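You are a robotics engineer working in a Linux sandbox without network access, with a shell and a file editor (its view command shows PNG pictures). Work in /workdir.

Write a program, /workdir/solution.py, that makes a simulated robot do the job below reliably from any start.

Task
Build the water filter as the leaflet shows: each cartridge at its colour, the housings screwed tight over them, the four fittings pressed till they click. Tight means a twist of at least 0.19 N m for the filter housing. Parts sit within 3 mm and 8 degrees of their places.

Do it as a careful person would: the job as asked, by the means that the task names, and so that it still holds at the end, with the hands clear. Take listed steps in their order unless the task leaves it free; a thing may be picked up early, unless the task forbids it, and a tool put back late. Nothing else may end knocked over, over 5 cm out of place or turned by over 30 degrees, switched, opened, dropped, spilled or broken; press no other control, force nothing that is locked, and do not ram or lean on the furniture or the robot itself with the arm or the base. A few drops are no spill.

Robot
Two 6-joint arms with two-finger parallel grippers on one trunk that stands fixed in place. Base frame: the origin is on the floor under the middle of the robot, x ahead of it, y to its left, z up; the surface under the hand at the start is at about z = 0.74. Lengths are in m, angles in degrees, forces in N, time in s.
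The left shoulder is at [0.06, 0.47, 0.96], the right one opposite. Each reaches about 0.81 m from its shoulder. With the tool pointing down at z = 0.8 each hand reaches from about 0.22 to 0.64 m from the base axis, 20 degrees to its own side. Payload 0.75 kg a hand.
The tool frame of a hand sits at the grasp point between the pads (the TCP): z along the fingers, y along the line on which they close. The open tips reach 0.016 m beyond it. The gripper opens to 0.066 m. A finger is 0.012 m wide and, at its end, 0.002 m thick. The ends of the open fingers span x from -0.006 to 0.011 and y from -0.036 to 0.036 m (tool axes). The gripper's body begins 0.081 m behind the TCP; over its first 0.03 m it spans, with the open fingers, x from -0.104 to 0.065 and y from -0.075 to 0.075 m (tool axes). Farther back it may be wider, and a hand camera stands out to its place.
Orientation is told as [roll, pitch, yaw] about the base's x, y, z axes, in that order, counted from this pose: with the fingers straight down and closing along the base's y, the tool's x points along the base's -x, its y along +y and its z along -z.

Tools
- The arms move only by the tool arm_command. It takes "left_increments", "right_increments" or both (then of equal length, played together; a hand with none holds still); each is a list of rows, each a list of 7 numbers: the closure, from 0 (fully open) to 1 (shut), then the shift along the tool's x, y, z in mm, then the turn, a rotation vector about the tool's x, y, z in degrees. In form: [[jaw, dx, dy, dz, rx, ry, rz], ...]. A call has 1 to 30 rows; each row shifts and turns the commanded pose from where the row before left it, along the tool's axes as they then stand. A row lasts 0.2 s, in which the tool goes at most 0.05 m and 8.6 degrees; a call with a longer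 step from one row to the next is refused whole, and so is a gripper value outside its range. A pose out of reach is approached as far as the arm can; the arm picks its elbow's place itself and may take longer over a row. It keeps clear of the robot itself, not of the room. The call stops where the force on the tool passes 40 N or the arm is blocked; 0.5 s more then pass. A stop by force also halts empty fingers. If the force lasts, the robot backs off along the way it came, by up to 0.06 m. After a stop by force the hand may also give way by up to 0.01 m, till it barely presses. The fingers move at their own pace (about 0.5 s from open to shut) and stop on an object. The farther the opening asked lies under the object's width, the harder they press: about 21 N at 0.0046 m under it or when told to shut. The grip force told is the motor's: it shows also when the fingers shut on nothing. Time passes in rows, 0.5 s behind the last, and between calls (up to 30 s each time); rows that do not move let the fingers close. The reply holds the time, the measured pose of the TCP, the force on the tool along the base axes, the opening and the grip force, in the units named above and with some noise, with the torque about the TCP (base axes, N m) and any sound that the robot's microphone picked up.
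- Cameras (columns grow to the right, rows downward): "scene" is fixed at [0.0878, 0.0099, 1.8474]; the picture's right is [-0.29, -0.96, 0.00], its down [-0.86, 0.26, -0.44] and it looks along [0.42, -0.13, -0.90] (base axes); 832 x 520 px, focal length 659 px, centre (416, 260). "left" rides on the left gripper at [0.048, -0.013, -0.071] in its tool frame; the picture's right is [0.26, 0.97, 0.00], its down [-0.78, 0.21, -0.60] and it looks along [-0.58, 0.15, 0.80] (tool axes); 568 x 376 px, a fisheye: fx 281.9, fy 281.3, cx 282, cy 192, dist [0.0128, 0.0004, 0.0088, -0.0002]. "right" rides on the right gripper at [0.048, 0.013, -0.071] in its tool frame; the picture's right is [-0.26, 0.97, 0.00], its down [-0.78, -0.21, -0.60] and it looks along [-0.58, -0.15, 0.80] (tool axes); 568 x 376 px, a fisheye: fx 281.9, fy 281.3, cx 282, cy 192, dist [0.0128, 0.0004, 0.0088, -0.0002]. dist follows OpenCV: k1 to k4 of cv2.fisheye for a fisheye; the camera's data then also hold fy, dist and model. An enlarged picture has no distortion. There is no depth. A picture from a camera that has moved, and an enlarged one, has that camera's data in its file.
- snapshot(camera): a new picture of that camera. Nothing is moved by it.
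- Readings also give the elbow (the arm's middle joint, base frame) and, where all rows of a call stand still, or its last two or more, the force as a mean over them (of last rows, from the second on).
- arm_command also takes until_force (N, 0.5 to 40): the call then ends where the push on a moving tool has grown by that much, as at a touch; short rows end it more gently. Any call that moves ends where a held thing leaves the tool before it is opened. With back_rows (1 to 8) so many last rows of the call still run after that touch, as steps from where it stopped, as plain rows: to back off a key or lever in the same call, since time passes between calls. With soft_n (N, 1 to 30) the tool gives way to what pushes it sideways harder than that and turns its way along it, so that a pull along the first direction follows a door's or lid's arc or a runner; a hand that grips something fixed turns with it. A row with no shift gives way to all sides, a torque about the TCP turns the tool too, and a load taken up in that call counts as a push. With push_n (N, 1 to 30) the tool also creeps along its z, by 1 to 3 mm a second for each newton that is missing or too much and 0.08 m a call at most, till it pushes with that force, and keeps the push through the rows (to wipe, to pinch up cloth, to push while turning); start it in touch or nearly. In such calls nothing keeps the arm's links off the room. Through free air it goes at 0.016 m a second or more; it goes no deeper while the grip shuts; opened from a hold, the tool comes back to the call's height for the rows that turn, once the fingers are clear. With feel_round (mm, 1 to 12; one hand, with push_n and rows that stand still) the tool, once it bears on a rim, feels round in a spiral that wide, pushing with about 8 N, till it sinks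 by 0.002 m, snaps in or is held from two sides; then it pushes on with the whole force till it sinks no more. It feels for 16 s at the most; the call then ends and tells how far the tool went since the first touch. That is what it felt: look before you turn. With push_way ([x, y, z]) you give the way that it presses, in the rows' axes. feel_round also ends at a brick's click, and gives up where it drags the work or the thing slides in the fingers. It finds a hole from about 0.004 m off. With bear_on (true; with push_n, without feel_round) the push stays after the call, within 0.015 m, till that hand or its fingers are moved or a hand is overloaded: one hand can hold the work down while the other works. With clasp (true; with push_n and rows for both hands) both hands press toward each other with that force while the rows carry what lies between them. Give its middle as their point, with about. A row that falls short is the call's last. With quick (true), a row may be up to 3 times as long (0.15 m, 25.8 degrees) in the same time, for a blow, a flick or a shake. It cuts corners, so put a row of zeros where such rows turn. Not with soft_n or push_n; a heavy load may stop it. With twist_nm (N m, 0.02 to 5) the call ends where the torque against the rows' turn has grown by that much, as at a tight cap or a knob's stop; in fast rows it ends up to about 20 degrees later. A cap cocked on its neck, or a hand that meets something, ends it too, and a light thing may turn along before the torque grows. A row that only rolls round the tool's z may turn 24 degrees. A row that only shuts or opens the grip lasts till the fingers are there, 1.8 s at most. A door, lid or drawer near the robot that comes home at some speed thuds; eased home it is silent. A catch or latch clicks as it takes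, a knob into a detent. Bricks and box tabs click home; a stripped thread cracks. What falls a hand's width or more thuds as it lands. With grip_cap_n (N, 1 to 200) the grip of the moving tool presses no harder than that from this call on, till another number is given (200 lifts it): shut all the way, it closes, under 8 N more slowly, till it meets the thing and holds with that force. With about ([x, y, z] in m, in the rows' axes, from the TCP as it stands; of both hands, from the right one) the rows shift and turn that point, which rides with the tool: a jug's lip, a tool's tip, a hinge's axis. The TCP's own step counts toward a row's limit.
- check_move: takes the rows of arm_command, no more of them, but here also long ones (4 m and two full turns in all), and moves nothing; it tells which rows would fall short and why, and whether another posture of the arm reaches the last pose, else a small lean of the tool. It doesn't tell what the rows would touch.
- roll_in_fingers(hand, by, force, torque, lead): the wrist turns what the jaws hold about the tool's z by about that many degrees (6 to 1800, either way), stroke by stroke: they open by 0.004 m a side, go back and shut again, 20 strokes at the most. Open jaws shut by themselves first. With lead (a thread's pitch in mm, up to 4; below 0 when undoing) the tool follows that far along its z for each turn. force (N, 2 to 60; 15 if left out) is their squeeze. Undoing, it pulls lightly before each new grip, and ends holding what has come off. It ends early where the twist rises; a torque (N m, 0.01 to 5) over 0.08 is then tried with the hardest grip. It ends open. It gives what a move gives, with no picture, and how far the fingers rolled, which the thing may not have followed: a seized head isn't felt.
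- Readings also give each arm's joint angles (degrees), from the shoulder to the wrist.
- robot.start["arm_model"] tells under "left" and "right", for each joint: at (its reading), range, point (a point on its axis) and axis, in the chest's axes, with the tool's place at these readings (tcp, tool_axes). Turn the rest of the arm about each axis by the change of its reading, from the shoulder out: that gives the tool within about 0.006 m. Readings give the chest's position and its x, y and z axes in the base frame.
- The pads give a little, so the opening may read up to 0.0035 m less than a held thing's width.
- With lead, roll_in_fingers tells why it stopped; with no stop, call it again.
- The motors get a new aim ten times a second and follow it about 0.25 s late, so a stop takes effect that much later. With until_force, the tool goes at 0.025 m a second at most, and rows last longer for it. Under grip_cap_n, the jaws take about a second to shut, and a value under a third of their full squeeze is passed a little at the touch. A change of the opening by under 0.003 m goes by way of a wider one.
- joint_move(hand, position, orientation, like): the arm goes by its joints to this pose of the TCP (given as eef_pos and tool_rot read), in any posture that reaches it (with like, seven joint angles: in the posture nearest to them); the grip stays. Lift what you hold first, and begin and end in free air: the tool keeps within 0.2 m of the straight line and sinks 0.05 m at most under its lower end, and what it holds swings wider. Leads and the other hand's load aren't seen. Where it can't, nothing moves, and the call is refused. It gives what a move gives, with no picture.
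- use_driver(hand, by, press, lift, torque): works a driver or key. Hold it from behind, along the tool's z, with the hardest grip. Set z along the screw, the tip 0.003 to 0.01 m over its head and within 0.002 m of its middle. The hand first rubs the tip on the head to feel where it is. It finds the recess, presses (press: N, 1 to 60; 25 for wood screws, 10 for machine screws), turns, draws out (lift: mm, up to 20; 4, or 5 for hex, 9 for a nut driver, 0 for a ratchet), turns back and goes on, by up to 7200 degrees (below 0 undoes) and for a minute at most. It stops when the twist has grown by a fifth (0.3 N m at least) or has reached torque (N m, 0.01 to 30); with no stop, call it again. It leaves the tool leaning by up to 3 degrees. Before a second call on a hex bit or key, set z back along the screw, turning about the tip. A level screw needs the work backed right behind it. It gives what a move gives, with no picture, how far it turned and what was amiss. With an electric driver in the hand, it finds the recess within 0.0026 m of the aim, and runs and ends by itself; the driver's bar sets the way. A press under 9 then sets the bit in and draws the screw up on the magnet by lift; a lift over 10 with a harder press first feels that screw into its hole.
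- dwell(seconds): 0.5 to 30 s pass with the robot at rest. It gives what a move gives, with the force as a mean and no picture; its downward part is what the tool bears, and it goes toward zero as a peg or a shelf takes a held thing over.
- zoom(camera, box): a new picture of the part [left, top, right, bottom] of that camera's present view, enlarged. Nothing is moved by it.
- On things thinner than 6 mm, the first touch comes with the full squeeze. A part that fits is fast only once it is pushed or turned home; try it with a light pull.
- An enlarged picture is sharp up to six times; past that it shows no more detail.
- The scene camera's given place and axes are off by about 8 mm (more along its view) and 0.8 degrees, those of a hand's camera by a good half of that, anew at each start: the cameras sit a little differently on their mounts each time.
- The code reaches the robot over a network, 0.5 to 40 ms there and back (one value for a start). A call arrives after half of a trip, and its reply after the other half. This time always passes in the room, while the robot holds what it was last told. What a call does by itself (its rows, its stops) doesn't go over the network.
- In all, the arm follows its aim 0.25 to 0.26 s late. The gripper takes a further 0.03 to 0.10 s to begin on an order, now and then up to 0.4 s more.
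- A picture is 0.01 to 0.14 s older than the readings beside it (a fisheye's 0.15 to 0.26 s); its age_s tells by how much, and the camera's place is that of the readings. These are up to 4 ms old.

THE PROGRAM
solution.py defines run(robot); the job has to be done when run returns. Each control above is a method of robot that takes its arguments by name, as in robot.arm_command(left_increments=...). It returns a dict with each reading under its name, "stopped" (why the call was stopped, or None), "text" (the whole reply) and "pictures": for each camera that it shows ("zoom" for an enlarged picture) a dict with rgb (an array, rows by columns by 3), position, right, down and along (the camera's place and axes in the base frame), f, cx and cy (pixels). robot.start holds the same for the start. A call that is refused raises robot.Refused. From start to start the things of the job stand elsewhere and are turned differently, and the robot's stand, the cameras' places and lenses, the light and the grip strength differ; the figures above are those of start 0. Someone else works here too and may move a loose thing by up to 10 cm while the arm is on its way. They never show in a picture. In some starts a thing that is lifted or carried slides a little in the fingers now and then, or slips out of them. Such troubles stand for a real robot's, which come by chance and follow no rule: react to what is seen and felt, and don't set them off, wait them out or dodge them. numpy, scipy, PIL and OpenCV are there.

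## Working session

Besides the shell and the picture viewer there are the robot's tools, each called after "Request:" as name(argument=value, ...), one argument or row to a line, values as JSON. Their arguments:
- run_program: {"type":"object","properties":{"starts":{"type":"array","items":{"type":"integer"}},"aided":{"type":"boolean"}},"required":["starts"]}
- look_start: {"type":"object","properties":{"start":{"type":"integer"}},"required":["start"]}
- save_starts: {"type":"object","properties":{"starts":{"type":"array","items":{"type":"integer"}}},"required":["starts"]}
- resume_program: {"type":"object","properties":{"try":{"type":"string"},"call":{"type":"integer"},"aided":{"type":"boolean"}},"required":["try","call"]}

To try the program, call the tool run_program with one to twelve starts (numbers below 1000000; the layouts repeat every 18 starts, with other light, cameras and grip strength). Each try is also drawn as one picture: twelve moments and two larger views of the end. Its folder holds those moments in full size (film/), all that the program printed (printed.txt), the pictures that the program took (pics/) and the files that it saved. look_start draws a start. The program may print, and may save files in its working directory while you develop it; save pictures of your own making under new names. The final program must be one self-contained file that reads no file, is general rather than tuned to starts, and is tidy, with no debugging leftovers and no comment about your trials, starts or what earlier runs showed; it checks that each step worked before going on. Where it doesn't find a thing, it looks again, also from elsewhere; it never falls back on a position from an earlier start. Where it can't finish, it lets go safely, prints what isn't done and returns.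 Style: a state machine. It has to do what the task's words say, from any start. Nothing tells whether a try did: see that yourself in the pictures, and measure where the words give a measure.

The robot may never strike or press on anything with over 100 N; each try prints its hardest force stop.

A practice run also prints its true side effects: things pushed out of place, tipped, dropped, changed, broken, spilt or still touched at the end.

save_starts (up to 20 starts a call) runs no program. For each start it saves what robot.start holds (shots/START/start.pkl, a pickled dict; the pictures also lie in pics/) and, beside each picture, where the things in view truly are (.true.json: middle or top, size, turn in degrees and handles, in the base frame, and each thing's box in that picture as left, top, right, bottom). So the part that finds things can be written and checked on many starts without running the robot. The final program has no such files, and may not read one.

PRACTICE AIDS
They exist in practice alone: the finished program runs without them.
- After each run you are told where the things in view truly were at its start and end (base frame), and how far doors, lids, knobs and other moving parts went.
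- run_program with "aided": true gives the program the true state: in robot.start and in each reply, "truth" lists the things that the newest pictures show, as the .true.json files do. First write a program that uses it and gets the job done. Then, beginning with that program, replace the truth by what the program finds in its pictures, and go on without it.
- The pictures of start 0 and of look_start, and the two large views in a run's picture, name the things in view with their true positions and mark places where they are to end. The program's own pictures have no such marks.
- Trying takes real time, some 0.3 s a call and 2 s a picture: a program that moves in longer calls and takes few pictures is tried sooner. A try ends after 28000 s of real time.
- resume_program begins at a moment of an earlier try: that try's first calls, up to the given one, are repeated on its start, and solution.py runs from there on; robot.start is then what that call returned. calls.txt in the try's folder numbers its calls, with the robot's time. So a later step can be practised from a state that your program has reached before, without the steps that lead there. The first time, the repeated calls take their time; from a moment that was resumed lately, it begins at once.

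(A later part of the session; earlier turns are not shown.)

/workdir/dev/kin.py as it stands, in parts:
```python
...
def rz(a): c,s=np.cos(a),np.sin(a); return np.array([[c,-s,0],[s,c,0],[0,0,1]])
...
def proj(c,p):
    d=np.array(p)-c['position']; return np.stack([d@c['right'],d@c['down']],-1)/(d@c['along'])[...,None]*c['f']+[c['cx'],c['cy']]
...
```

Request:
run_program(
  starts=[0,1,2,3,4,6,7,10,11,14,16,17],
  aided=true,
)

```text
start 0: the program ran to its end; ended at 14 s after 32 calls; force stops 0; side effects: none; picture: runs/006_start0/film.png
truly, at the start (base frame, m): filter base middle [0.417, -0.107, 0.778], turned 19.0 degrees; sediment cartridge middle [0.359, 0.043, 0.795], turned -155.0 degrees; carbon cartridge middle [0.497, 0.166, 0.795], turned 13.0 degrees; fine cartridge middle [0.569, 0.124, 0.795], turned 22.0 degrees; filter housing middle [0.45, -0.27, 0.804], turned 97.0 degrees; filter housing middle [0.53, -0.4, 0.804], turned -90.0 degrees; filter housing middle [0.738, -0.334, 0.795], turned 111.0 degrees; vent stopper middle [0.296, 0.081, 0.754], turned -150.0 degrees; tap knob middle [0.528, -0.297, 0.758], turned -172.0 degrees; inlet elbow middle [0.651, 0.129, 0.757], turned -102.0 degrees; spout middle [0.365, -0.357, 0.759], turned 12.0 degrees; folded teal t-shirt middle [0.423, -0.558, 0.771], turned -89.0 degrees; folded teal t-shirt middle [0.416, -0.553, 0.75], turned -91.0 degrees; red long-sleeved top middle [0.55, 0.298, 0.768], its own corners (two of the hem, then the upper outer ends) [[0.563, 0.214, 0.744], [0.519, 0.223, 0.741], [0.477, 0.302, 0.755], [0.548, 0.358, 0.755]], the middle of its top edge [0.469, 0.319, 0.753], 15% lying open; water filter parts board middle [0.48, -0.12, 0.752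], turned -90.0 degrees; yellow t-shirt middle [0.643, -0.545, 0.769], its own corners (two of the hem, then the upper outer ends) [[0.692, -0.565, 0.742], [0.626, -0.56, 0.741], [0.558, -0.565, 0.741], [0.709, -0.507, 0.741]], the middle of its top edge [0.589, -0.53, 0.762], 20% lying open
truly, at the end (base frame, m): filter base middle [0.417, -0.107, 0.778], turned 19.0 degrees; sediment cartridge middle [0.359, 0.043, 0.795], turned -155.0 degrees; carbon cartridge middle [0.497, 0.166, 0.795], turned 13.0 degrees; fine cartridge middle [0.569, 0.124, 0.795], turned 22.0 degrees; filter housing middle [0.45, -0.27, 0.804], turned 97.0 degrees; filter housing middle [0.53, -0.4, 0.804], turned -90.0 degrees; filter housing middle [0.738, -0.334, 0.795], turned 111.0 degrees; vent stopper middle [0.296, 0.081, 0.754], turned -150.0 degrees; tap knob middle [0.528, -0.297, 0.758], turned -172.0 degrees; inlet elbow middle [0.651, 0.129, 0.757], turned -102.0 degrees; spout middle [0.365, -0.357, 0.759], turned 12.0 degrees; folded teal t-shirt middle [0.423, -0.558, 0.771], turned -89.0 degrees; folded teal t-shirt middle [0.416, -0.553, 0.75], turned -91.0 degrees

start 1: the program ran to its end; ended at 13 s after 32 calls; force stops 0; side effects: none; picture: runs/006_start1/film.png
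truly, at the start (base frame, m): filter base middle [0.417, -0.167, 0.778], turned -93.0 degrees; sediment cartridge middle [0.466, 0.047, 0.795], turned 127.0 degrees; carbon cartridge middle [0.536, 0.116, 0.795], turned 166.0 degrees; fine cartridge middle [0.682, 0.093, 0.795], turned 148.0 degrees; filter housing middle [0.5, -0.399, 0.804], turned -31.0 degrees; filter housing middle [0.58, -0.45, 0.804], turned -90.0 degrees; filter housing middle [0.775, -0.301, 0.767], turned -87.0 degrees; vent stopper middle [0.426, 0.123, 0.763], turned 48.0 degrees; tap knob middle [0.335, -0.368, 0.749], turned 53.0 degrees; inlet elbow middle [0.58, 0.043, 0.757], turned 29.0 degrees; spout middle [0.513, -0.173, 0.759], turned -90.0 degrees; water filter parts board middle [0.53, -0.17, 0.752], turned -90.0 degrees; folded teal t-shirt middle [0.473, -0.608, 0.771], turned -89.0 degrees; folded teal t-shirt middle [0.467, -0.602, 0.75], turned -91.0 degrees; red long-sleeved top middle [0.6, 0.248, 0.768], its own corners (two of the hem, then the upper outer ends) [[0.613, 0.164, 0.744], [0.569, 0.173, 0.741], [0.527, 0.252, 0.755], [0.598, 0.308, 0.755]], the middle of its top edge [0.519, 0.269, 0.753], 15% lying open
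truly, at the end (base frame, m): filter base middle [0.417, -0.167, 0.778], turned -93.0 degrees; sediment cartridge middle [0.466, 0.047, 0.795], turned 127.0 degrees; carbon cartridge middle [0.536, 0.116, 0.795], turned 166.0 degrees; fine cartridge middle [0.682, 0.093, 0.795], turned 148.0 degrees; filter housing middle [0.5, -0.399, 0.804], turned -31.0 degrees; filter housing middle [0.58, -0.45, 0.804], turned -90.0 degrees; filter housing middle [0.775, -0.301, 0.767], turned -87.0 degrees; vent stopper middle [0.426, 0.123, 0.763], turned 48.0 degrees; tap knob middle [0.335, -0.368, 0.749], turned 53.0 degrees; inlet elbow middle [0.58, 0.043, 0.757], turned 29.0 degrees; spout middle [0.513, -0.173, 0.759], turned -90.0 degrees; folded teal t-shirt middle [0.473, -0.608, 0.771], turned -89.0 degrees

start 2: the program crashed; ended at 1 s after 1 calls; force stops 0; side effects: none; picture: runs/006_start2/film.png
truly, at the start (base frame, m): filter base middle [0.595, -0.221, 0.777], turned -29.0 degrees; sediment cartridge middle [0.467, 0.021, 0.795], turned 73.0 degrees; carbon cartridge middle [0.559, 0.057, 0.795], turned 145.0 degrees; fine cartridge middle [0.644, 0.011, 0.795], turned -66.0 degrees; filter housing middle [0.493, -0.4, 0.804], turned -155.0 degrees; filter housing middle [0.53, -0.5, 0.804], turned -90.0 degrees; filter housing middle [0.645, -0.398, 0.804], turned -37.0 degrees; vent stopper middle [0.302, -0.297, 0.754], turned -177.0 degrees; tap knob middle [0.287, -0.108, 0.749], turned -80.0 degrees; inlet elbow middle [0.298, 0.117, 0.748], turned -101.0 degrees; spout middle [0.352, -0.15, 0.759], turned -48.0 degrees; red long-sleeved top middle [0.55, 0.198, 0.768], its own corners (two of the hem, then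 the upper outer ends) [[0.563, 0.114, 0.744], [0.519, 0.123, 0.741], [0.477, 0.202, 0.755], [0.548, 0.258, 0.755]], the middle of its top edge [0.469, 0.219, 0.753], 15% lying open; water filter parts board middle [0.48, -0.22, 0.752], turned -90.0 degrees; folded teal t-shirt middle [0.423, -0.658, 0.771], turned -89.0 degrees; folded teal t-shirt middle [0.417, -0.652, 0.75], turned -91.0 degrees
truly, at the end (base frame, m): filter base middle [0.595, -0.221, 0.777], turned -29.0 degrees; sediment cartridge middle [0.467, 0.021, 0.795], turned 73.0 degrees; carbon cartridge middle [0.559, 0.057, 0.795], turned 145.0 degrees; fine cartridge middle [0.644, 0.011, 0.795], turned -66.0 degrees; filter housing middle [0.493, -0.4, 0.804], turned -155.0 degrees; filter housing middle [0.53, -0.5, 0.804], turned -90.0 degrees; filter housing middle [0.645, -0.398, 0.804], turned -37.0 degrees; vent stopper middle [0.302, -0.297, 0.754], turned -177.0 degrees; tap knob middle [0.287, -0.108, 0.749], turned -80.0 degrees; inlet elbow middle [0.298, 0.117, 0.748], turned -101.0 degrees; spout middle [0.352, -0.15, 0.759], turned -48.0 degrees; water filter parts board middle [0.48, -0.22, 0.752], turned -90.0 degrees; red long-sleeved top middle [0.55, 0.198, 0.768], its own corners (two of the hem, then the upper outer ends) [[0.563, 0.114, 0.744], [0.519, 0.123, 0.741], [0.477, 0.202, 0.755], [0.548, 0.258, 0.755]], the middle of its top edge [0.469, 0.219, 0.753], 15% lying open; folded teal t-shirt middle [0.423, -0.658, 0.771], turned -89.0 degrees; folded teal t-shirt middle [0.417, -0.652, 0.75], turned -91.0 degrees
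Traceback (most recent call last):
  File "solution.py", line 11, in run
    A.go(T(tool(s*70),SH[h]+[0.28*np.cos(70*D),s*0.28*np.sin(70*D),0.1]))
    ~~~~^^^^^^^^^^^^^^^^^^^^^^^^^^^^^^^^^^^^^^^^^^^^^^^^^^^^^^^^^^^^^^^^^
  File "/workdir/dev/kin.py", line 65, in go
    ps=[fk(s.h,a+(b-a)*t) for t in np.linspace(0,1,200)]
                  ~^~
TypeError: unsupported operand type(s) for -: 'float' and 'NoneType'

start 3: the program ran to its end; ended at 16 s after 32 calls; force stops 0; side effects: none; picture: runs/006_start3/film.png
truly, at the start (base frame, m): filter base middle [0.593, -0.02, 0.777], turned -24.0 degrees; sediment cartridge middle [0.424, 0.171, 0.795], turned -77.0 degrees; carbon cartridge middle [0.549, 0.201, 0.795], turned -70.0 degrees; fine cartridge middle [0.626, 0.185, 0.795], turned -81.0 degrees; filter housing middle [0.47, -0.27, 0.804], turned -90.0 degrees; filter housing middle [0.53, -0.35, 0.804], turned -90.0 degrees; filter housing middle [0.638, -0.186, 0.804], turned -116.0 degrees; vent stopper middle [0.29, -0.075, 0.754], turned -67.0 degrees; tap knob middle [0.342, -0.07, 0.758], turned -157.0 degrees; inlet elbow middle [0.301, -0.143, 0.753], turned 173.0 degrees; spout middle [0.547, -0.279, 0.759], turned 21.0 degrees; folded teal t-shirt middle [0.423, -0.508, 0.771], turned -89.0 degrees; folded teal t-shirt middle [0.417, -0.502, 0.75], turned -91.0 degrees; water filter parts board middle [0.48, -0.07, 0.752], turned -90.0 degrees; yellow t-shirt middle [0.644, -0.495, 0.769], its own corners (two of the hem, then the upper outer ends) [[0.692, -0.515, 0.742], [0.626, -0.509, 0.741], [0.558, -0.515, 0.741], [0.709, -0.457, 0.741]], the middle of its top edge [0.589, -0.48, 0.762], 20% lying open;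 red long-sleeved top middle [0.55, 0.348, 0.768], its own corners (two of the hem, then the upper outer ends) [[0.563, 0.264, 0.744], [0.519, 0.273, 0.741], [0.477, 0.352, 0.755], [0.548, 0.408, 0.755]], the middle of its top edge [0.469, 0.369, 0.753], 15% lying open
truly, at the end (base frame, m): filter base middle [0.593, -0.02, 0.777], turned -24.0 degrees; sediment cartridge middle [0.424, 0.171, 0.795], turned -77.0 degrees; carbon cartridge middle [0.549, 0.201, 0.795], turned -70.0 degrees; fine cartridge middle [0.626, 0.185, 0.795], turned -81.0 degrees; filter housing middle [0.47, -0.27, 0.804], turned -90.0 degrees; filter housing middle [0.53, -0.35, 0.804], turned -90.0 degrees; filter housing middle [0.638, -0.186, 0.804], turned -116.0 degrees; vent stopper middle [0.29, -0.075, 0.754], turned -67.0 degrees; tap knob middle [0.342, -0.07, 0.758], turned -157.0 degrees; inlet elbow middle [0.301, -0.143, 0.753], turned 173.0 degrees; spout middle [0.547, -0.279, 0.759], turned 21.0 degrees; folded teal t-shirt middle [0.423, -0.508, 0.771], turned -89.0 degrees

start 4: the program ran to its end; ended at 14 s after 32 calls; force stops 0; side effects: none; picture: runs/006_start4/film.png
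truly, at the start (base frame, m): filter base middle [0.399, -0.216, 0.778], turned -164.0 degrees; sediment cartridge middle [0.382, 0.025, 0.795], turned 39.0 degrees; carbon cartridge middle [0.498, 0.102, 0.795], turned -102.0 degrees; fine cartridge middle [0.557, -0.015, 0.795], turned -7.0 degrees; filter housing middle [0.454, -0.364, 0.804], turned -48.0 degrees; filter housing middle [0.48, -0.45, 0.804], turned -90.0 degrees; filter housing middle [0.654, -0.328, 0.774], turned -86.0 degrees; vent stopper middle [0.289, -0.068, 0.763], turned 81.0 degrees; tap knob middle [0.249, 0.026, 0.754], turned -151.0 degrees; inlet elbow middle [0.484, -0.003, 0.757], turned 25.0 degrees; spout middle [0.606, -0.206, 0.754], turned -169.0 degrees; water filter parts board middle [0.43, -0.17, 0.752], turned -90.0 degrees; red long-sleeved top middle [0.5, 0.248, 0.768], its own corners (two of the hem, then the upper outer ends) [[0.513, 0.164, 0.744], [0.469, 0.173, 0.741], [0.427, 0.252, 0.755], [0.498, 0.308, 0.755]], the middle of its top edge [0.419, 0.269, 0.753], 15% lying open; folded teal t-shirt middle [0.373, -0.608, 0.771], turned -89.0 degrees; folded teal t-shirt middle [0.367, -0.602, 0.75], turned -91.0 degrees
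truly, at the end (base frame, m): filter base middle [0.399, -0.216, 0.778], turned -164.0 degrees; sediment cartridge middle [0.382, 0.025, 0.795], turned 39.0 degrees; carbon cartridge middle [0.498, 0.102, 0.795], turned -102.0 degrees; fine cartridge middle [0.557, -0.015, 0.795], turned -7.0 degrees; filter housing middle [0.454, -0.364, 0.804], turned -48.0 degrees; filter housing middle [0.48, -0.45, 0.804], turned -90.0 degrees; filter housing middle [0.654, -0.328, 0.774], turned -86.0 degrees; vent stopper middle [0.289, -0.068, 0.763], turned 81.0 degrees; tap knob middle [0.249, 0.026, 0.754], turned -151.0 degrees; inlet elbow middle [0.484, -0.003, 0.757], turned 25.0 degrees; spout middle [0.606, -0.206, 0.754], turned -169.0 degrees; folded teal t-shirt middle [0.373, -0.608, 0.771], turned -89.0 degrees; folded teal t-shirt middle [0.367, -0.602, 0.75], turned -91.0 degrees

start 6: the program crashed; ended at 1 s after 1 calls; force stops 0; side effects: none; picture: runs/006_start6/film.png
truly, at the start (base frame, m): filter base middle [0.536, -0.116, 0.777], turned -171.0 degrees; sediment cartridge middle [0.371, 0.071, 0.795], turned -21.0 degrees; carbon cartridge middle [0.458, 0.094, 0.795], turned 51.0 degrees; fine cartridge middle [0.594, 0.064, 0.795], turned -146.0 degrees; filter housing middle [0.436, -0.328, 0.804], turned 138.0 degrees; filter housing middle [0.48, -0.45, 0.804], turned -90.0 degrees; filter housing middle [0.68, -0.366, 0.768], turned -85.0 degrees; vent stopper middle [0.51, 0.13, 0.763], turned 45.0 degrees; tap knob middle [0.345, -0.143, 0.758], turned -2.0 degrees; inlet elbow middle [0.262, -0.041, 0.754], turned -169.0 degrees; spout middle [0.34, -0.259, 0.759], turned -100.0 degrees; water filter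 parts board middle [0.43, -0.17, 0.752], turned -90.0 degrees; folded teal t-shirt middle [0.373, -0.608, 0.771], turned -89.0 degrees; folded teal t-shirt middle [0.367, -0.602, 0.75], turned -91.0 degrees; yellow t-shirt middle [0.594, -0.595, 0.769], its own corners (two of the hem, then the upper outer ends) [[0.642, -0.615, 0.742], [0.576, -0.609, 0.741], [0.508, -0.615, 0.741], [0.659, -0.557, 0.741]], the middle of its top edge [0.539, -0.58, 0.762], 20% lying open; red long-sleeved top middle [0.5, 0.248, 0.768], its own corners (two of the hem, then the upper outer ends) [[0.513, 0.164, 0.744], [0.469, 0.173, 0.741], [0.427, 0.252, 0.755], [0.498, 0.308, 0.755]], the middle of its top edge [0.419, 0.269, 0.753], 15% lying open
truly, at the end (base frame, m): filter base middle [0.536, -0.116, 0.777], turned -171.0 degrees; sediment cartridge middle [0.371, 0.071, 0.795], turned -21.0 degrees; carbon cartridge middle [0.458, 0.094, 0.795], turned 51.0 degrees; fine cartridge middle [0.594, 0.064, 0.795], turned -146.0 degrees; filter housing middle [0.436, -0.328, 0.804], turned 138.0 degrees; filter housing middle [0.48, -0.45, 0.804], turned -90.0 degrees; filter housing middle [0.68, -0.366, 0.768], turned -85.0 degrees; vent stopper middle [0.51, 0.13, 0.763], turned 45.0 degrees; tap knob middle [0.345, -0.143, 0.758], turned -2.0 degrees; inlet elbow middle [0.262, -0.041, 0.754], turned -169.0 degrees; spout middle [0.34, -0.259, 0.759], turned -100.0 degrees; water filter parts board middle [0.43, -0.17, 0.752], turned -90.0 degrees; folded teal t-shirt middle [0.373, -0.608, 0.771], turned -89.0 degrees; folded teal t-shirt middle [0.367, -0.602, 0.75], turned -91.0 degrees; yellow t-shirt middle [0.594, -0.595, 0.769], its own corners (two of the hem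, then the upper outer ends) [[0.642, -0.615, 0.742], [0.576, -0.609, 0.741], [0.508, -0.615, 0.741], [0.659, -0.557, 0.741]], the middle of its top edge [0.539, -0.58, 0.762], 20% lying open; red long-sleeved top middle [0.5, 0.248, 0.768], its own corners (two of the hem, then the upper outer ends) [[0.513, 0.164, 0.744], [0.469, 0.173, 0.741], [0.427, 0.252, 0.755], [0.498, 0.308, 0.755]], the middle of its top edge [0.419, 0.269, 0.753], 15% lying open
Traceback (most recent call last):
  File "solution.py", line 11, in run
    A.go(T(tool(s*70),SH[h]+[0.28*np.cos(70*D),s*0.28*np.sin(70*D),0.1]))
    ~~~~^^^^^^^^^^^^^^^^^^^^^^^^^^^^^^^^^^^^^^^^^^^^^^^^^^^^^^^^^^^^^^^^^
  File "/workdir/dev/kin.py", line 65, in go
    ps=[fk(s.h,a+(b-a)*t) for t in np.linspace(0,1,200)]
                  ~^~
TypeError: unsupported operand type(s) for -: 'float' and 'NoneType'

start 7: the program ran to its end; ended at 17 s after 32 calls; force stops 0; side effects: none; picture: runs/006_start7/film.png
truly, at the start (base frame, m): filter base middle [0.595, -0.083, 0.777], turned -20.0 degrees; sediment cartridge middle [0.437, 0.173, 0.795], turned -161.0 degrees; carbon cartridge middle [0.517, 0.189, 0.795], turned -136.0 degrees; fine cartridge middle [0.59, 0.071, 0.795], turned 105.0 degrees; filter housing middle [0.476, -0.23, 0.804], turned 3.0 degrees; filter housing middle [0.53, -0.35, 0.804], turned -90.0 degrees; filter housing middle [0.572, -0.265, 0.804], turned 96.0 degrees; vent stopper middle [0.394, -0.185, 0.763], turned -88.0 degrees; tap knob middle [0.722, -0.236, 0.749], turned -101.0 degrees; inlet elbow middle [0.416, 0.078, 0.757], turned -26.0 degrees; spout middle [0.306, -0.306, 0.756], turned -11.0 degrees; folded teal t-shirt middle [0.423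, -0.508, 0.771], turned -89.0 degrees; folded teal t-shirt middle [0.416, -0.503, 0.75], turned -91.0 degrees; yellow t-shirt middle [0.643, -0.495, 0.769], its own corners (two of the hem, then the upper outer ends) [[0.692, -0.515, 0.742], [0.626, -0.51, 0.741], [0.558, -0.515, 0.741], [0.709, -0.457, 0.741]], the middle of its top edge [0.589, -0.48, 0.762], 20% lying open; water filter parts board middle [0.48, -0.07, 0.752], turned -90.0 degrees
truly, at the end (base frame, m): filter base middle [0.595, -0.083, 0.777], turned -20.0 degrees; sediment cartridge middle [0.437, 0.173, 0.795], turned -161.0 degrees; carbon cartridge middle [0.517, 0.189, 0.795], turned -136.0 degrees; fine cartridge middle [0.59, 0.071, 0.795], turned 105.0 degrees; filter housing middle [0.476, -0.23, 0.804], turned 3.0 degrees; filter housing middle [0.53, -0.35, 0.804], turned -90.0 degrees; filter housing middle [0.572, -0.265, 0.804], turned 96.0 degrees; vent stopper middle [0.394, -0.185, 0.763], turned -88.0 degrees; tap knob middle [0.722, -0.236, 0.749], turned -101.0 degrees; inlet elbow middle [0.416, 0.078, 0.757], turned -26.0 degrees; spout middle [0.306, -0.306, 0.756], turned -11.0 degrees; folded teal t-shirt middle [0.423, -0.508, 0.771], turned -89.0 degrees

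start 10: the program crashed; ended at 1 s after 1 calls; force stops 0; side effects: none; picture: runs/006_start10/film.png
truly, at the start (base frame, m): filter base middle [0.475, -0.17, 0.778], turned -90.0 degrees; sediment cartridge middle [0.453, 0.022, 0.795], turned 92.0 degrees; carbon cartridge middle [0.543, 0.089, 0.795], turned -58.0 degrees; fine cartridge middle [0.645, -0.032, 0.786], turned 11.0 degrees; filter housing middle [0.412, -0.342, 0.804], turned 1.0 degrees; filter housing middle [0.48, -0.45, 0.804], turned -90.0 degrees; filter housing middle [0.647, -0.353, 0.795], turned -4.0 degrees; vent stopper middle [0.317, -0.048, 0.763], turned 176.0 degrees; tap knob middle [0.25, -0.122, 0.754], turned -17.0 degrees; inlet elbow middle [0.418, 0.075, 0.757], turned -88.0 degrees; spout middle [0.306, -0.302, 0.759], turned 150.0 degrees; water filter parts board middle [0.43, -0.17, 0.752], turned -90.0 degrees; red long-sleeved top middle [0.5, 0.248, 0.768], its own corners (two of the hem, then the upper outer ends) [[0.513, 0.164, 0.744], [0.469, 0.173, 0.741], [0.427, 0.252, 0.755], [0.498, 0.308, 0.755]], the middle of its top edge [0.419, 0.269, 0.753], 15% lying open; folded teal t-shirt middle [0.373, -0.608, 0.771], turned -89.0 degrees; folded teal t-shirt middle [0.366, -0.603, 0.75], turned -91.0 degrees; yellow t-shirt middle [0.593, -0.595, 0.769], its own corners (two of the hem, then the upper outer ends) [[0.642, -0.615, 0.742], [0.576, -0.61, 0.741], [0.508, -0.615, 0.741], [0.659, -0.557, 0.741]], the middle of its top edge [0.539, -0.58, 0.762], 20% lying open
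truly, at the end (base frame, m): filter base middle [0.475, -0.17, 0.778], turned -90.0 degrees; sediment cartridge middle [0.453, 0.022, 0.795], turned 92.0 degrees; carbon cartridge middle [0.543, 0.089, 0.795], turned -58.0 degrees; fine cartridge middle [0.645, -0.032, 0.786], turned 11.0 degrees; filter housing middle [0.412, -0.342, 0.804], turned 1.0 degrees; filter housing middle [0.48, -0.45, 0.804], turned -90.0 degrees; filter housing middle [0.647, -0.353, 0.795], turned -4.0 degrees; vent stopper middle [0.317, -0.048, 0.763], turned 176.0 degrees; tap knob middle [0.25, -0.122, 0.754], turned -17.0 degrees; inlet elbow middle [0.418, 0.075, 0.757], turned -88.0 degrees; spout middle [0.306, -0.302, 0.759], turned 150.0 degrees; water filter parts board middle [0.43, -0.17, 0.752], turned -90.0 degrees; red long-sleeved top middle [0.5, 0.248, 0.768], its own corners (two of the hem, then the upper outer ends) [[0.513, 0.164, 0.744], [0.469, 0.173, 0.741], [0.427, 0.252, 0.755], [0.498, 0.308, 0.755]], the middle of its top edge [0.419, 0.269, 0.753], 15% lying open; folded teal t-shirt middle [0.373, -0.608, 0.771], turned -89.0 degrees; folded teal t-shirt middle [0.366, -0.603, 0.75], turned -91.0 degrees; yellow t-shirt middle [0.593, -0.595, 0.769], its own corners (two of the hem, then the upper outer ends) [[0.642, -0.615, 0.742], [0.576, -0.61, 0.741], [0.508, -0.615, 0.741], [0.659, -0.557, 0.741]], the middle of its top edge [0.539, -0.58, 0.762], 20% lying open
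Traceback (most recent call last):
  File "solution.py", line 11, in run
    A.go(T(tool(s*70),SH[h]+[0.28*np.cos(70*D),s*0.28*np.sin(70*D),0.1]))
    ~~~~^^^^^^^^^^^^^^^^^^^^^^^^^^^^^^^^^^^^^^^^^^^^^^^^^^^^^^^^^^^^^^^^^
  File "/workdir/dev/kin.py", line 65, in go
    ps=[fk(s.h,a+(b-a)*t) for t in np.linspace(0,1,200)]
                  ~^~
TypeError: unsupported operand type(s) for -: 'float' and 'NoneType'

start 11: the program ran to its end; ended at 14 s after 32 calls; force stops 0; side effects: none; picture: runs/006_start11/film.png
truly, at the start (base frame, m): filter base middle [0.44, -0.178, 0.778], turned -3.0 degrees; sediment cartridge middle [0.458, 0.072, 0.795], turned 104.0 degrees; carbon cartridge middle [0.576, 0.115, 0.795], turned 23.0 degrees; fine cartridge middle [0.683, 0.11, 0.786], turned -96.0 degrees; filter housing middle [0.499, -0.32, 0.804], turned 106.0 degrees; filter housing middle [0.53, -0.4, 0.804], turned -90.0 degrees; filter housing middle [0.71, -0.32, 0.767], turned -91.0 degrees; vent stopper middle [0.402, -0.017, 0.763], turned 3.0 degrees; tap knob middle [0.293, -0.308, 0.749], turned 107.0 degrees; inlet elbow middle [0.333, -0.034, 0.757], turned -55.0 degrees; spout middle [0.627, -0.194, 0.753], turned -145.0 degrees; folded teal t-shirt middle [0.423, -0.558, 0.771], turned -89.0 degrees; folded teal t-shirt middle [0.417, -0.552, 0.75], turned -91.0 degrees; water filter parts board middle [0.48, -0.12, 0.752], turned -90.0 degrees; red long-sleeved top middle [0.55, 0.298, 0.768], its own corners (two of the hem, then the upper outer ends) [[0.563, 0.214, 0.744], [0.519, 0.223, 0.741], [0.477, 0.302, 0.755], [0.548, 0.358, 0.755]], the middle of its top edge [0.469, 0.319, 0.753], 15% lying open; yellow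 t-shirt middle [0.644, -0.545, 0.769], its own corners (two of the hem, then the upper outer ends) [[0.692, -0.565, 0.742], [0.626, -0.559, 0.741], [0.558, -0.565, 0.741], [0.709, -0.507, 0.741]], the middle of its top edge [0.589, -0.53, 0.762], 20% lying open
truly, at the end (base frame, m): filter base middle [0.44, -0.178, 0.778], turned -3.0 degrees; sediment cartridge middle [0.458, 0.072, 0.795], turned 104.0 degrees; carbon cartridge middle [0.576, 0.115, 0.795], turned 23.0 degrees; fine cartridge middle [0.683, 0.11, 0.786], turned -96.0 degrees; filter housing middle [0.499, -0.32, 0.804], turned 106.0 degrees; filter housing middle [0.53, -0.4, 0.804], turned -90.0 degrees; filter housing middle [0.71, -0.32, 0.767], turned -91.0 degrees; vent stopper middle [0.402, -0.017, 0.763], turned 3.0 degrees; tap knob middle [0.293, -0.308, 0.749], turned 107.0 degrees; inlet elbow middle [0.333, -0.034, 0.757], turned -55.0 degrees; spout middle [0.627, -0.194, 0.753], turned -145.0 degrees; folded teal t-shirt middle [0.423, -0.558, 0.771], turned -89.0 degrees; folded teal t-shirt middle [0.417, -0.552, 0.75], turned -91.0 degrees

start 14: the program ran to its end; ended at 17 s after 32 calls; force stops 0; side effects: none; picture: runs/006_start14/film.png
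truly, at the start (base frame, m): filter base middle [0.575, -0.07, 0.778], turned -90.0 degrees; sediment cartridge middle [0.5, 0.099, 0.795], turned -20.0 degrees; carbon cartridge middle [0.537, 0.217, 0.795], turned 118.0 degrees; fine cartridge middle [0.685, 0.166, 0.795], turned -144.0 degrees; filter housing middle [0.503, -0.325, 0.804], turned -112.0 degrees; filter housing middle [0.639, -0.346, 0.804], turned -69.0 degrees; filter housing middle [0.694, -0.22, 0.804], turned 87.0 degrees; vent stopper middle [0.46, -0.134, 0.763], turned 17.0 degrees; tap knob middle [0.336, -0.085, 0.749], turned -95.0 degrees; inlet elbow middle [0.388, 0.059, 0.757], turned -9.0 degrees; spout middle [0.4, -0.057, 0.759], turned 91.0 degrees; water filter parts board middle [0.53, -0.07, 0.752], turned -90.0 degrees; red long-sleeved top middle [0.6, 0.348, 0.768], its own corners (two of the hem, then the upper outer ends) [[0.613, 0.264, 0.744], [0.569, 0.273, 0.741], [0.527, 0.352, 0.755], [0.598, 0.408, 0.755]], the middle of its top edge [0.519, 0.369, 0.753], 15% lying open
truly, at the end (base frame, m): filter base middle [0.575, -0.07, 0.778], turned -90.0 degrees; sediment cartridge middle [0.5, 0.099, 0.795], turned -20.0 degrees; carbon cartridge middle [0.537, 0.217, 0.795], turned 118.0 degrees; fine cartridge middle [0.685, 0.166, 0.795], turned -144.0 degrees; filter housing middle [0.503, -0.325, 0.804], turned -112.0 degrees; filter housing middle [0.639, -0.346, 0.804], turned -69.0 degrees; filter housing middle [0.694, -0.22, 0.804], turned 87.0 degrees; vent stopper middle [0.46, -0.134, 0.763], turned 17.0 degrees; tap knob middle [0.336, -0.085, 0.749], turned -95.0 degrees; inlet elbow middle [0.388, 0.059, 0.757], turned -9.0 degrees; spout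 middle [0.4, -0.057, 0.759], turned 91.0 degrees

start 16: the program ran to its end; ended at 13 s after 32 calls; force stops 0; side effects: none; picture: runs/006_start16/film.png
truly, at the start (base frame, m): filter base middle [0.377, -0.227, 0.778], turned 12.0 degrees; sediment cartridge middle [0.374, -0.062, 0.795], turned -23.0 degrees; carbon cartridge middle [0.482, 0.069, 0.795], turned -165.0 degrees; fine cartridge middle [0.545, -0.046, 0.795], turned -45.0 degrees; filter housing middle [0.396, -0.392, 0.804], turned -54.0 degrees; filter housing middle [0.48, -0.45, 0.804], turned -90.0 degrees; filter housing middle [0.576, -0.379, 0.804], turned -32.0 degrees; vent stopper middle [0.438, -0.013, 0.763], turned -135.0 degrees; tap knob middle [0.66, -0.214, 0.749], turned -26.0 degrees; inlet elbow middle [0.586, 0.039, 0.757], turned 134.0 degrees; spout middle [0.312, -0.365, 0.763], turned 94.0 degrees; folded teal t-shirt middle [0.373, -0.608, 0.771], turned -89.0 degrees; red long-sleeved top middle [0.5, 0.248, 0.768], its own corners (two of the hem, then the upper outer ends) [[0.513, 0.164, 0.744], [0.469, 0.173, 0.741], [0.427, 0.252, 0.755], [0.498, 0.308, 0.755]], the middle of its top edge [0.419, 0.269, 0.753], 15% lying open; folded teal t-shirt middle [0.366, -0.603, 0.75], turned -91.0 degrees
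truly, at the end (base frame, m): filter base middle [0.377, -0.227, 0.778], turned 12.0 degrees; sediment cartridge middle [0.374, -0.062, 0.795], turned -23.0 degrees; carbon cartridge middle [0.482, 0.069, 0.795], turned -165.0 degrees; fine cartridge middle [0.545, -0.046, 0.795], turned -45.0 degrees; filter housing middle [0.396, -0.392, 0.804], turned -54.0 degrees; filter housing middle [0.48, -0.45, 0.804], turned -90.0 degrees; filter housing middle [0.576, -0.379, 0.804], turned -32.0 degrees; vent stopper middle [0.438, -0.013, 0.763], turned -135.0 degrees; tap knob middle [0.66, -0.214, 0.749], turned -26.0 degrees; inlet elbow middle [0.586, 0.039, 0.757], turned 134.0 degrees; spout middle [0.312, -0.365, 0.763], turned 94.0 degrees; folded teal t-shirt middle [0.373, -0.608, 0.771], turned -89.0 degrees; folded teal t-shirt middle [0.366, -0.603, 0.75], turned -91.0 degrees

start 17: the program ran to its end; ended at 14 s after 32 calls; force stops 0; side effects: none; picture: runs/006_start17/film.png
truly, at the start (base frame, m): filter base middle [0.525, -0.07, 0.778], turned -90.0 degrees; sediment cartridge middle [0.404, 0.085, 0.795], turned 170.0 degrees; carbon cartridge middle [0.528, 0.163, 0.795], turned -101.0 degrees; fine cartridge middle [0.605, 0.101, 0.795], turned -85.0 degrees; filter housing middle [0.47, -0.251, 0.804], turned -120.0 degrees; filter housing middle [0.557, -0.313, 0.804], turned -109.0 degrees; filter housing middle [0.706, -0.196, 0.767], turned -92.0 degrees; vent stopper middle [0.286, -0.095, 0.754], turned 154.0 degrees; tap knob middle [0.317, -0.031, 0.758], turned 58.0 degrees; inlet elbow middle [0.692, 0.15, 0.748], turned 122.0 degrees; spout middle [0.323, -0.144, 0.753], turned 62.0 degrees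; water filter parts board middle [0.48, -0.07, 0.752], turned -90.0 degrees; folded teal t-shirt middle [0.423, -0.508, 0.771], turned -89.0 degrees; folded teal t-shirt middle [0.416, -0.503, 0.75], turned -91.0 degrees; yellow t-shirt middle [0.643, -0.495, 0.769], its own corners (two of the hem, then the upper outer ends) [[0.692, -0.515, 0.742], [0.626, -0.51, 0.741], [0.558, -0.515, 0.741], [0.709, -0.457, 0.741]], the middle of its top edge [0.589, -0.48, 0.762], 20% lying open; red long-sleeved top middle [0.55, 0.348, 0.768], its own corners (two of the hem, then the upper outer ends) [[0.563, 0.264, 0.744], [0.519, 0.273, 0.741], [0.477, 0.352, 0.755], [0.548, 0.408, 0.755]], the middle of its top edge [0.469, 0.369, 0.753], 15% lying open
truly, at the end (base frame, m): filter base middle [0.525, -0.07, 0.778], turned -90.0 degrees; sediment cartridge middle [0.404, 0.085, 0.795], turned 170.0 degrees; carbon cartridge middle [0.528, 0.163, 0.795], turned -101.0 degrees; fine cartridge middle [0.605, 0.101, 0.795], turned -85.0 degrees; filter housing middle [0.47, -0.251, 0.804], turned -120.0 degrees; filter housing middle [0.557, -0.313, 0.804], turned -109.0 degrees; filter housing middle [0.706, -0.196, 0.767], turned -92.0 degrees; vent stopper middle [0.286, -0.095, 0.754], turned 154.0 degrees; tap knob middle [0.317, -0.031, 0.758], turned 58.0 degrees; inlet elbow middle [0.692, 0.15, 0.748], turned 122.0 degrees; spout middle [0.323, -0.144, 0.753], turned 62.0 degrees; folded teal t-shirt middle [0.423, -0.508, 0.771], turned -89.0 degrees
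```

```bash
cd /workdir
cat > dev/data.py <<'E'
import pickle,cv2,glob,numpy as np
def unpack(c):
    c=dict(c)
    if c['rgb'].ndim<3: c['rgb']=cv2.imdecode(c['rgb'],1)
    return c
def load(s):
    f=sorted(glob.glob(f'/workdir/runs/*_start{s}/data.pkl'))[-1]
    d=pickle.load(open(f,'rb'))
    d['scene']=unpack(d['scene']); d['zooms']=[(t,unpack(c)) for t,c in d['zooms']]; d['tiles']=[unpack(c) for c in d['tiles']]
    d['fingers']=[(h,g,P,unpack(c)) for h,g,P,c in d['fingers']]
    return d
def avail(): return sorted({int(f.split('_start')[1].split('/')[0]) for f in glob.glob('/workdir/runs/*_start*/data.pkl')})
def grid(ims,cols,out='/workdir/pics/a.png',scale=1):
    ims=[cv2.resize(i,None,fx=scale,fy=scale,interpolation=cv2.INTER_AREA) if scale!=1 else i for i in ims]
    h=max(i.shape[0] for i in ims); w=max(i.shape[1] for i in ims)
    W=np.zeros((h*((len(ims)+cols-1)//cols),w*cols,3),np.uint8)
    for k,i in enumerate(ims): W[(k//cols)*h:(k//cols)*h+i.shape[0],(k%cols)*w:(k%cols)*w+i.shape[1]]=i
    cv2.imwrite(out,W[...,::-1])
E
python3 - <<'E'
import sys; sys.path.insert(0,'dev')
from kin import *
from data import *
def ortho(c,ctr,yaw,z,half,ppm):
    n=int(half*2*ppm*1000); g=(np.arange(n)-n/2)/ppm/1000
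    U,V=np.meshgrid(g,-g); R=rz(yaw*D)
    P=np.stack([U,V,0*U],-1)@R.T+[ctr[0],ctr[1],z]
    x=proj(c,P).astype(np.float32)
    return cv2.remap(c['rgb'],x[...,0],x[...,1],cv2.INTER_CUBIC)
ims=[]
for s,name,z,half,ppm in ((14,'spout',0.760,0.07,5),(14,'inlet elbow',0.758,0.035,10),(7,'inlet elbow',0.758,0.035,10),(1,'filter housing',0.767,0.07,5)):
    d=load(s)
    for t,c in d['zooms']:
        if t['name']==name and t['tilt']>45:
            im=ortho(c,t['centre'],t['yaw'],z,half,ppm); print(t,c['position'])
            for k in range(0,700,50): im[k,::4]=255; im[::4,k]=255
            ims.append(im)
grid(ims,2)
E
```

```text
{'name': 'spout', 'centre': [0.4, -0.057, 0.759], 'size': [0.025, 0.069, 0.11], 'yaw': 91.0, 'tilt': 96, 'foot_top_z': [0.74, 0.777]} [ 0.4205 -0.2451  1.797 ]
{'name': 'inlet elbow', 'centre': [0.388, 0.059, 0.757], 'size': [0.034, 0.018, 0.039], 'yaw': -9.0, 'tilt': 90, 'foot_top_z': [0.747, 0.768]} [ 0.4205 -0.2451  1.797 ]
{'name': 'inlet elbow', 'centre': [0.416, 0.078, 0.757], 'size': [0.034, 0.018, 0.039], 'yaw': -26.0, 'tilt': 90, 'foot_top_z': [0.747, 0.768]} [ 0.3442 -0.151   1.7687]
{'name': 'filter housing', 'centre': [0.775, -0.301, 0.767], 'size': [0.056, 0.056, 0.111], 'yaw': -87.0, 'tilt': 90, 'foot_top_z': [0.729, 0.806]} [0.4095 0.3859 1.8602]
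```

View /workdir/pics/a.png

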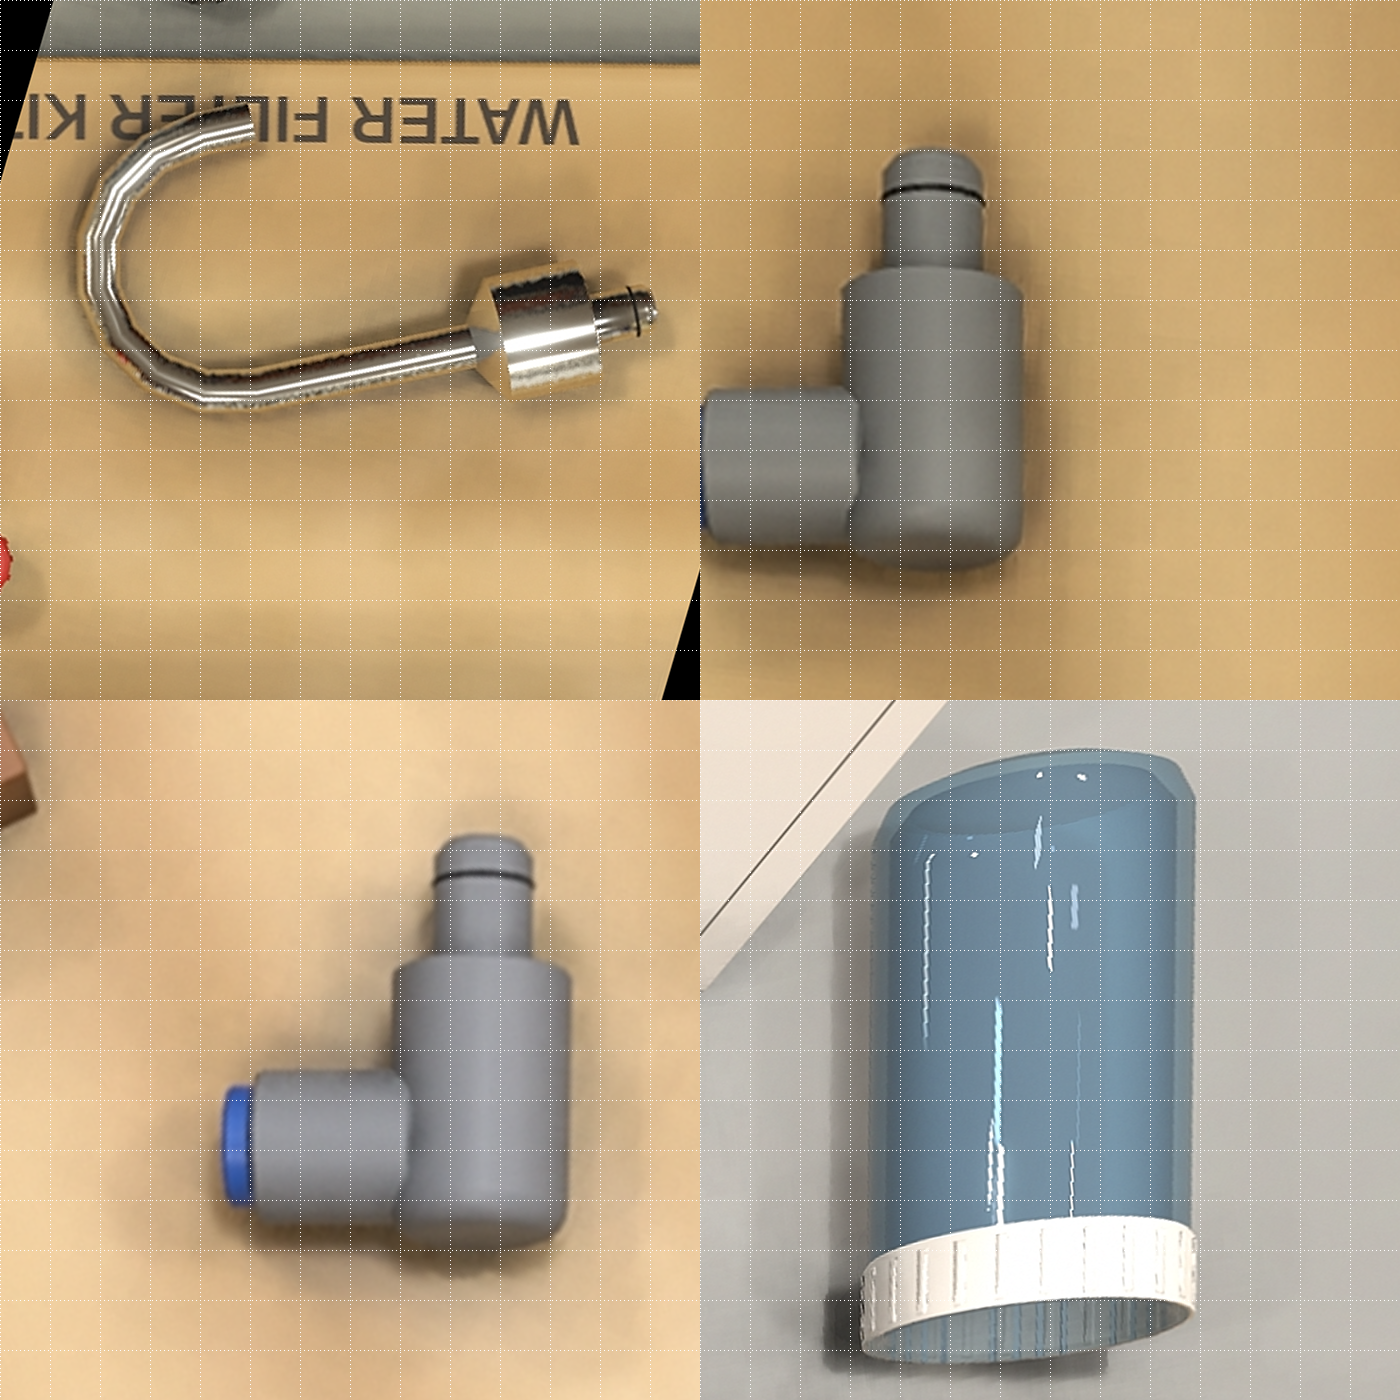

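```bash
cd /workdir; cat >> dev/data.py <<'E'
from kin import rz,proj,D
def ortho(c,ctr,yaw,z,half,ppm,hy=None):
    hy=hy or half
    g=(np.arange(int(half*2*ppm*1000))-half*ppm*1000)/ppm/1000; k=(np.arange(int(hy*2*ppm*1000))-hy*ppm*1000)/ppm/1000
    U,V=np.meshgrid(g,-k); R=rz(yaw*D)
    P=np.stack([U,V,0*U],-1)@R.T+[ctr[0],ctr[1],z]
    x=proj(c,P).astype(np.float32)
    return cv2.remap(c['rgb'],x[...,0],x[...,1],cv2.INTER_CUBIC)
E
python3 - <<'E'
import sys; sys.path.insert(0,'dev')
from kin import *
from data import *
ims=[]
for s in (14,4):
    d=load(s)
    for t,c in d['zooms']:
        if t['name']=='filter base':
            im=ortho(c,t['centre'],t['yaw'],0.777,0.15,5,0.085); print(t,c['position'],c['f'])
            for k in range(0,1500,50): im[::6,k]=(255,0,0)
            for k in range(25,850,50): im[k,::6]=(255,0,0)
            ims.append(im)
grid(ims,1,scale=0.8)
d=load(14)
grid([(255*(f[3]['rgb']/255.)**0.5).astype(np.uint8) for f in d['fingers'][1::2]+d['fingers'][0::2]],3,'pics/b.png',scale=0.9)
print([(f[0],f[1],f[3]['f'],f[3]['cx'],f[3]['cy']) for f in d['fingers']])
E
```

```text
{'name': 'filter base', 'centre': [0.575, -0.07, 0.778], 'size': [0.26, 0.124, 0.059], 'yaw': -90.0, 'tilt': 0, 'foot_top_z': [0.749, 0.808]} [ 0.4205 -0.2451  1.797 ] 1680.7
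{'name': 'filter base', 'centre': [0.399, -0.216, 0.778], 'size': [0.26, 0.124, 0.059], 'yaw': -164.0, 'tilt': 0, 'foot_top_z': [0.749, 0.808]} [0.1465 0.3084 1.869 ] 1986.9
[('left', 0.0658, 428.0, 279.1, 277.2), ('right', 0.066, 428.0, 279.1, 277.2), ('left', 0.033, 428.0, 279.1, 277.2), ('right', 0.0332, 428.0, 279.1, 277.2), ('left', 0.0001, 428.0, 279.1, 277.2), ('right', 0.0001, 428.0, 279.1, 277.2)]
```

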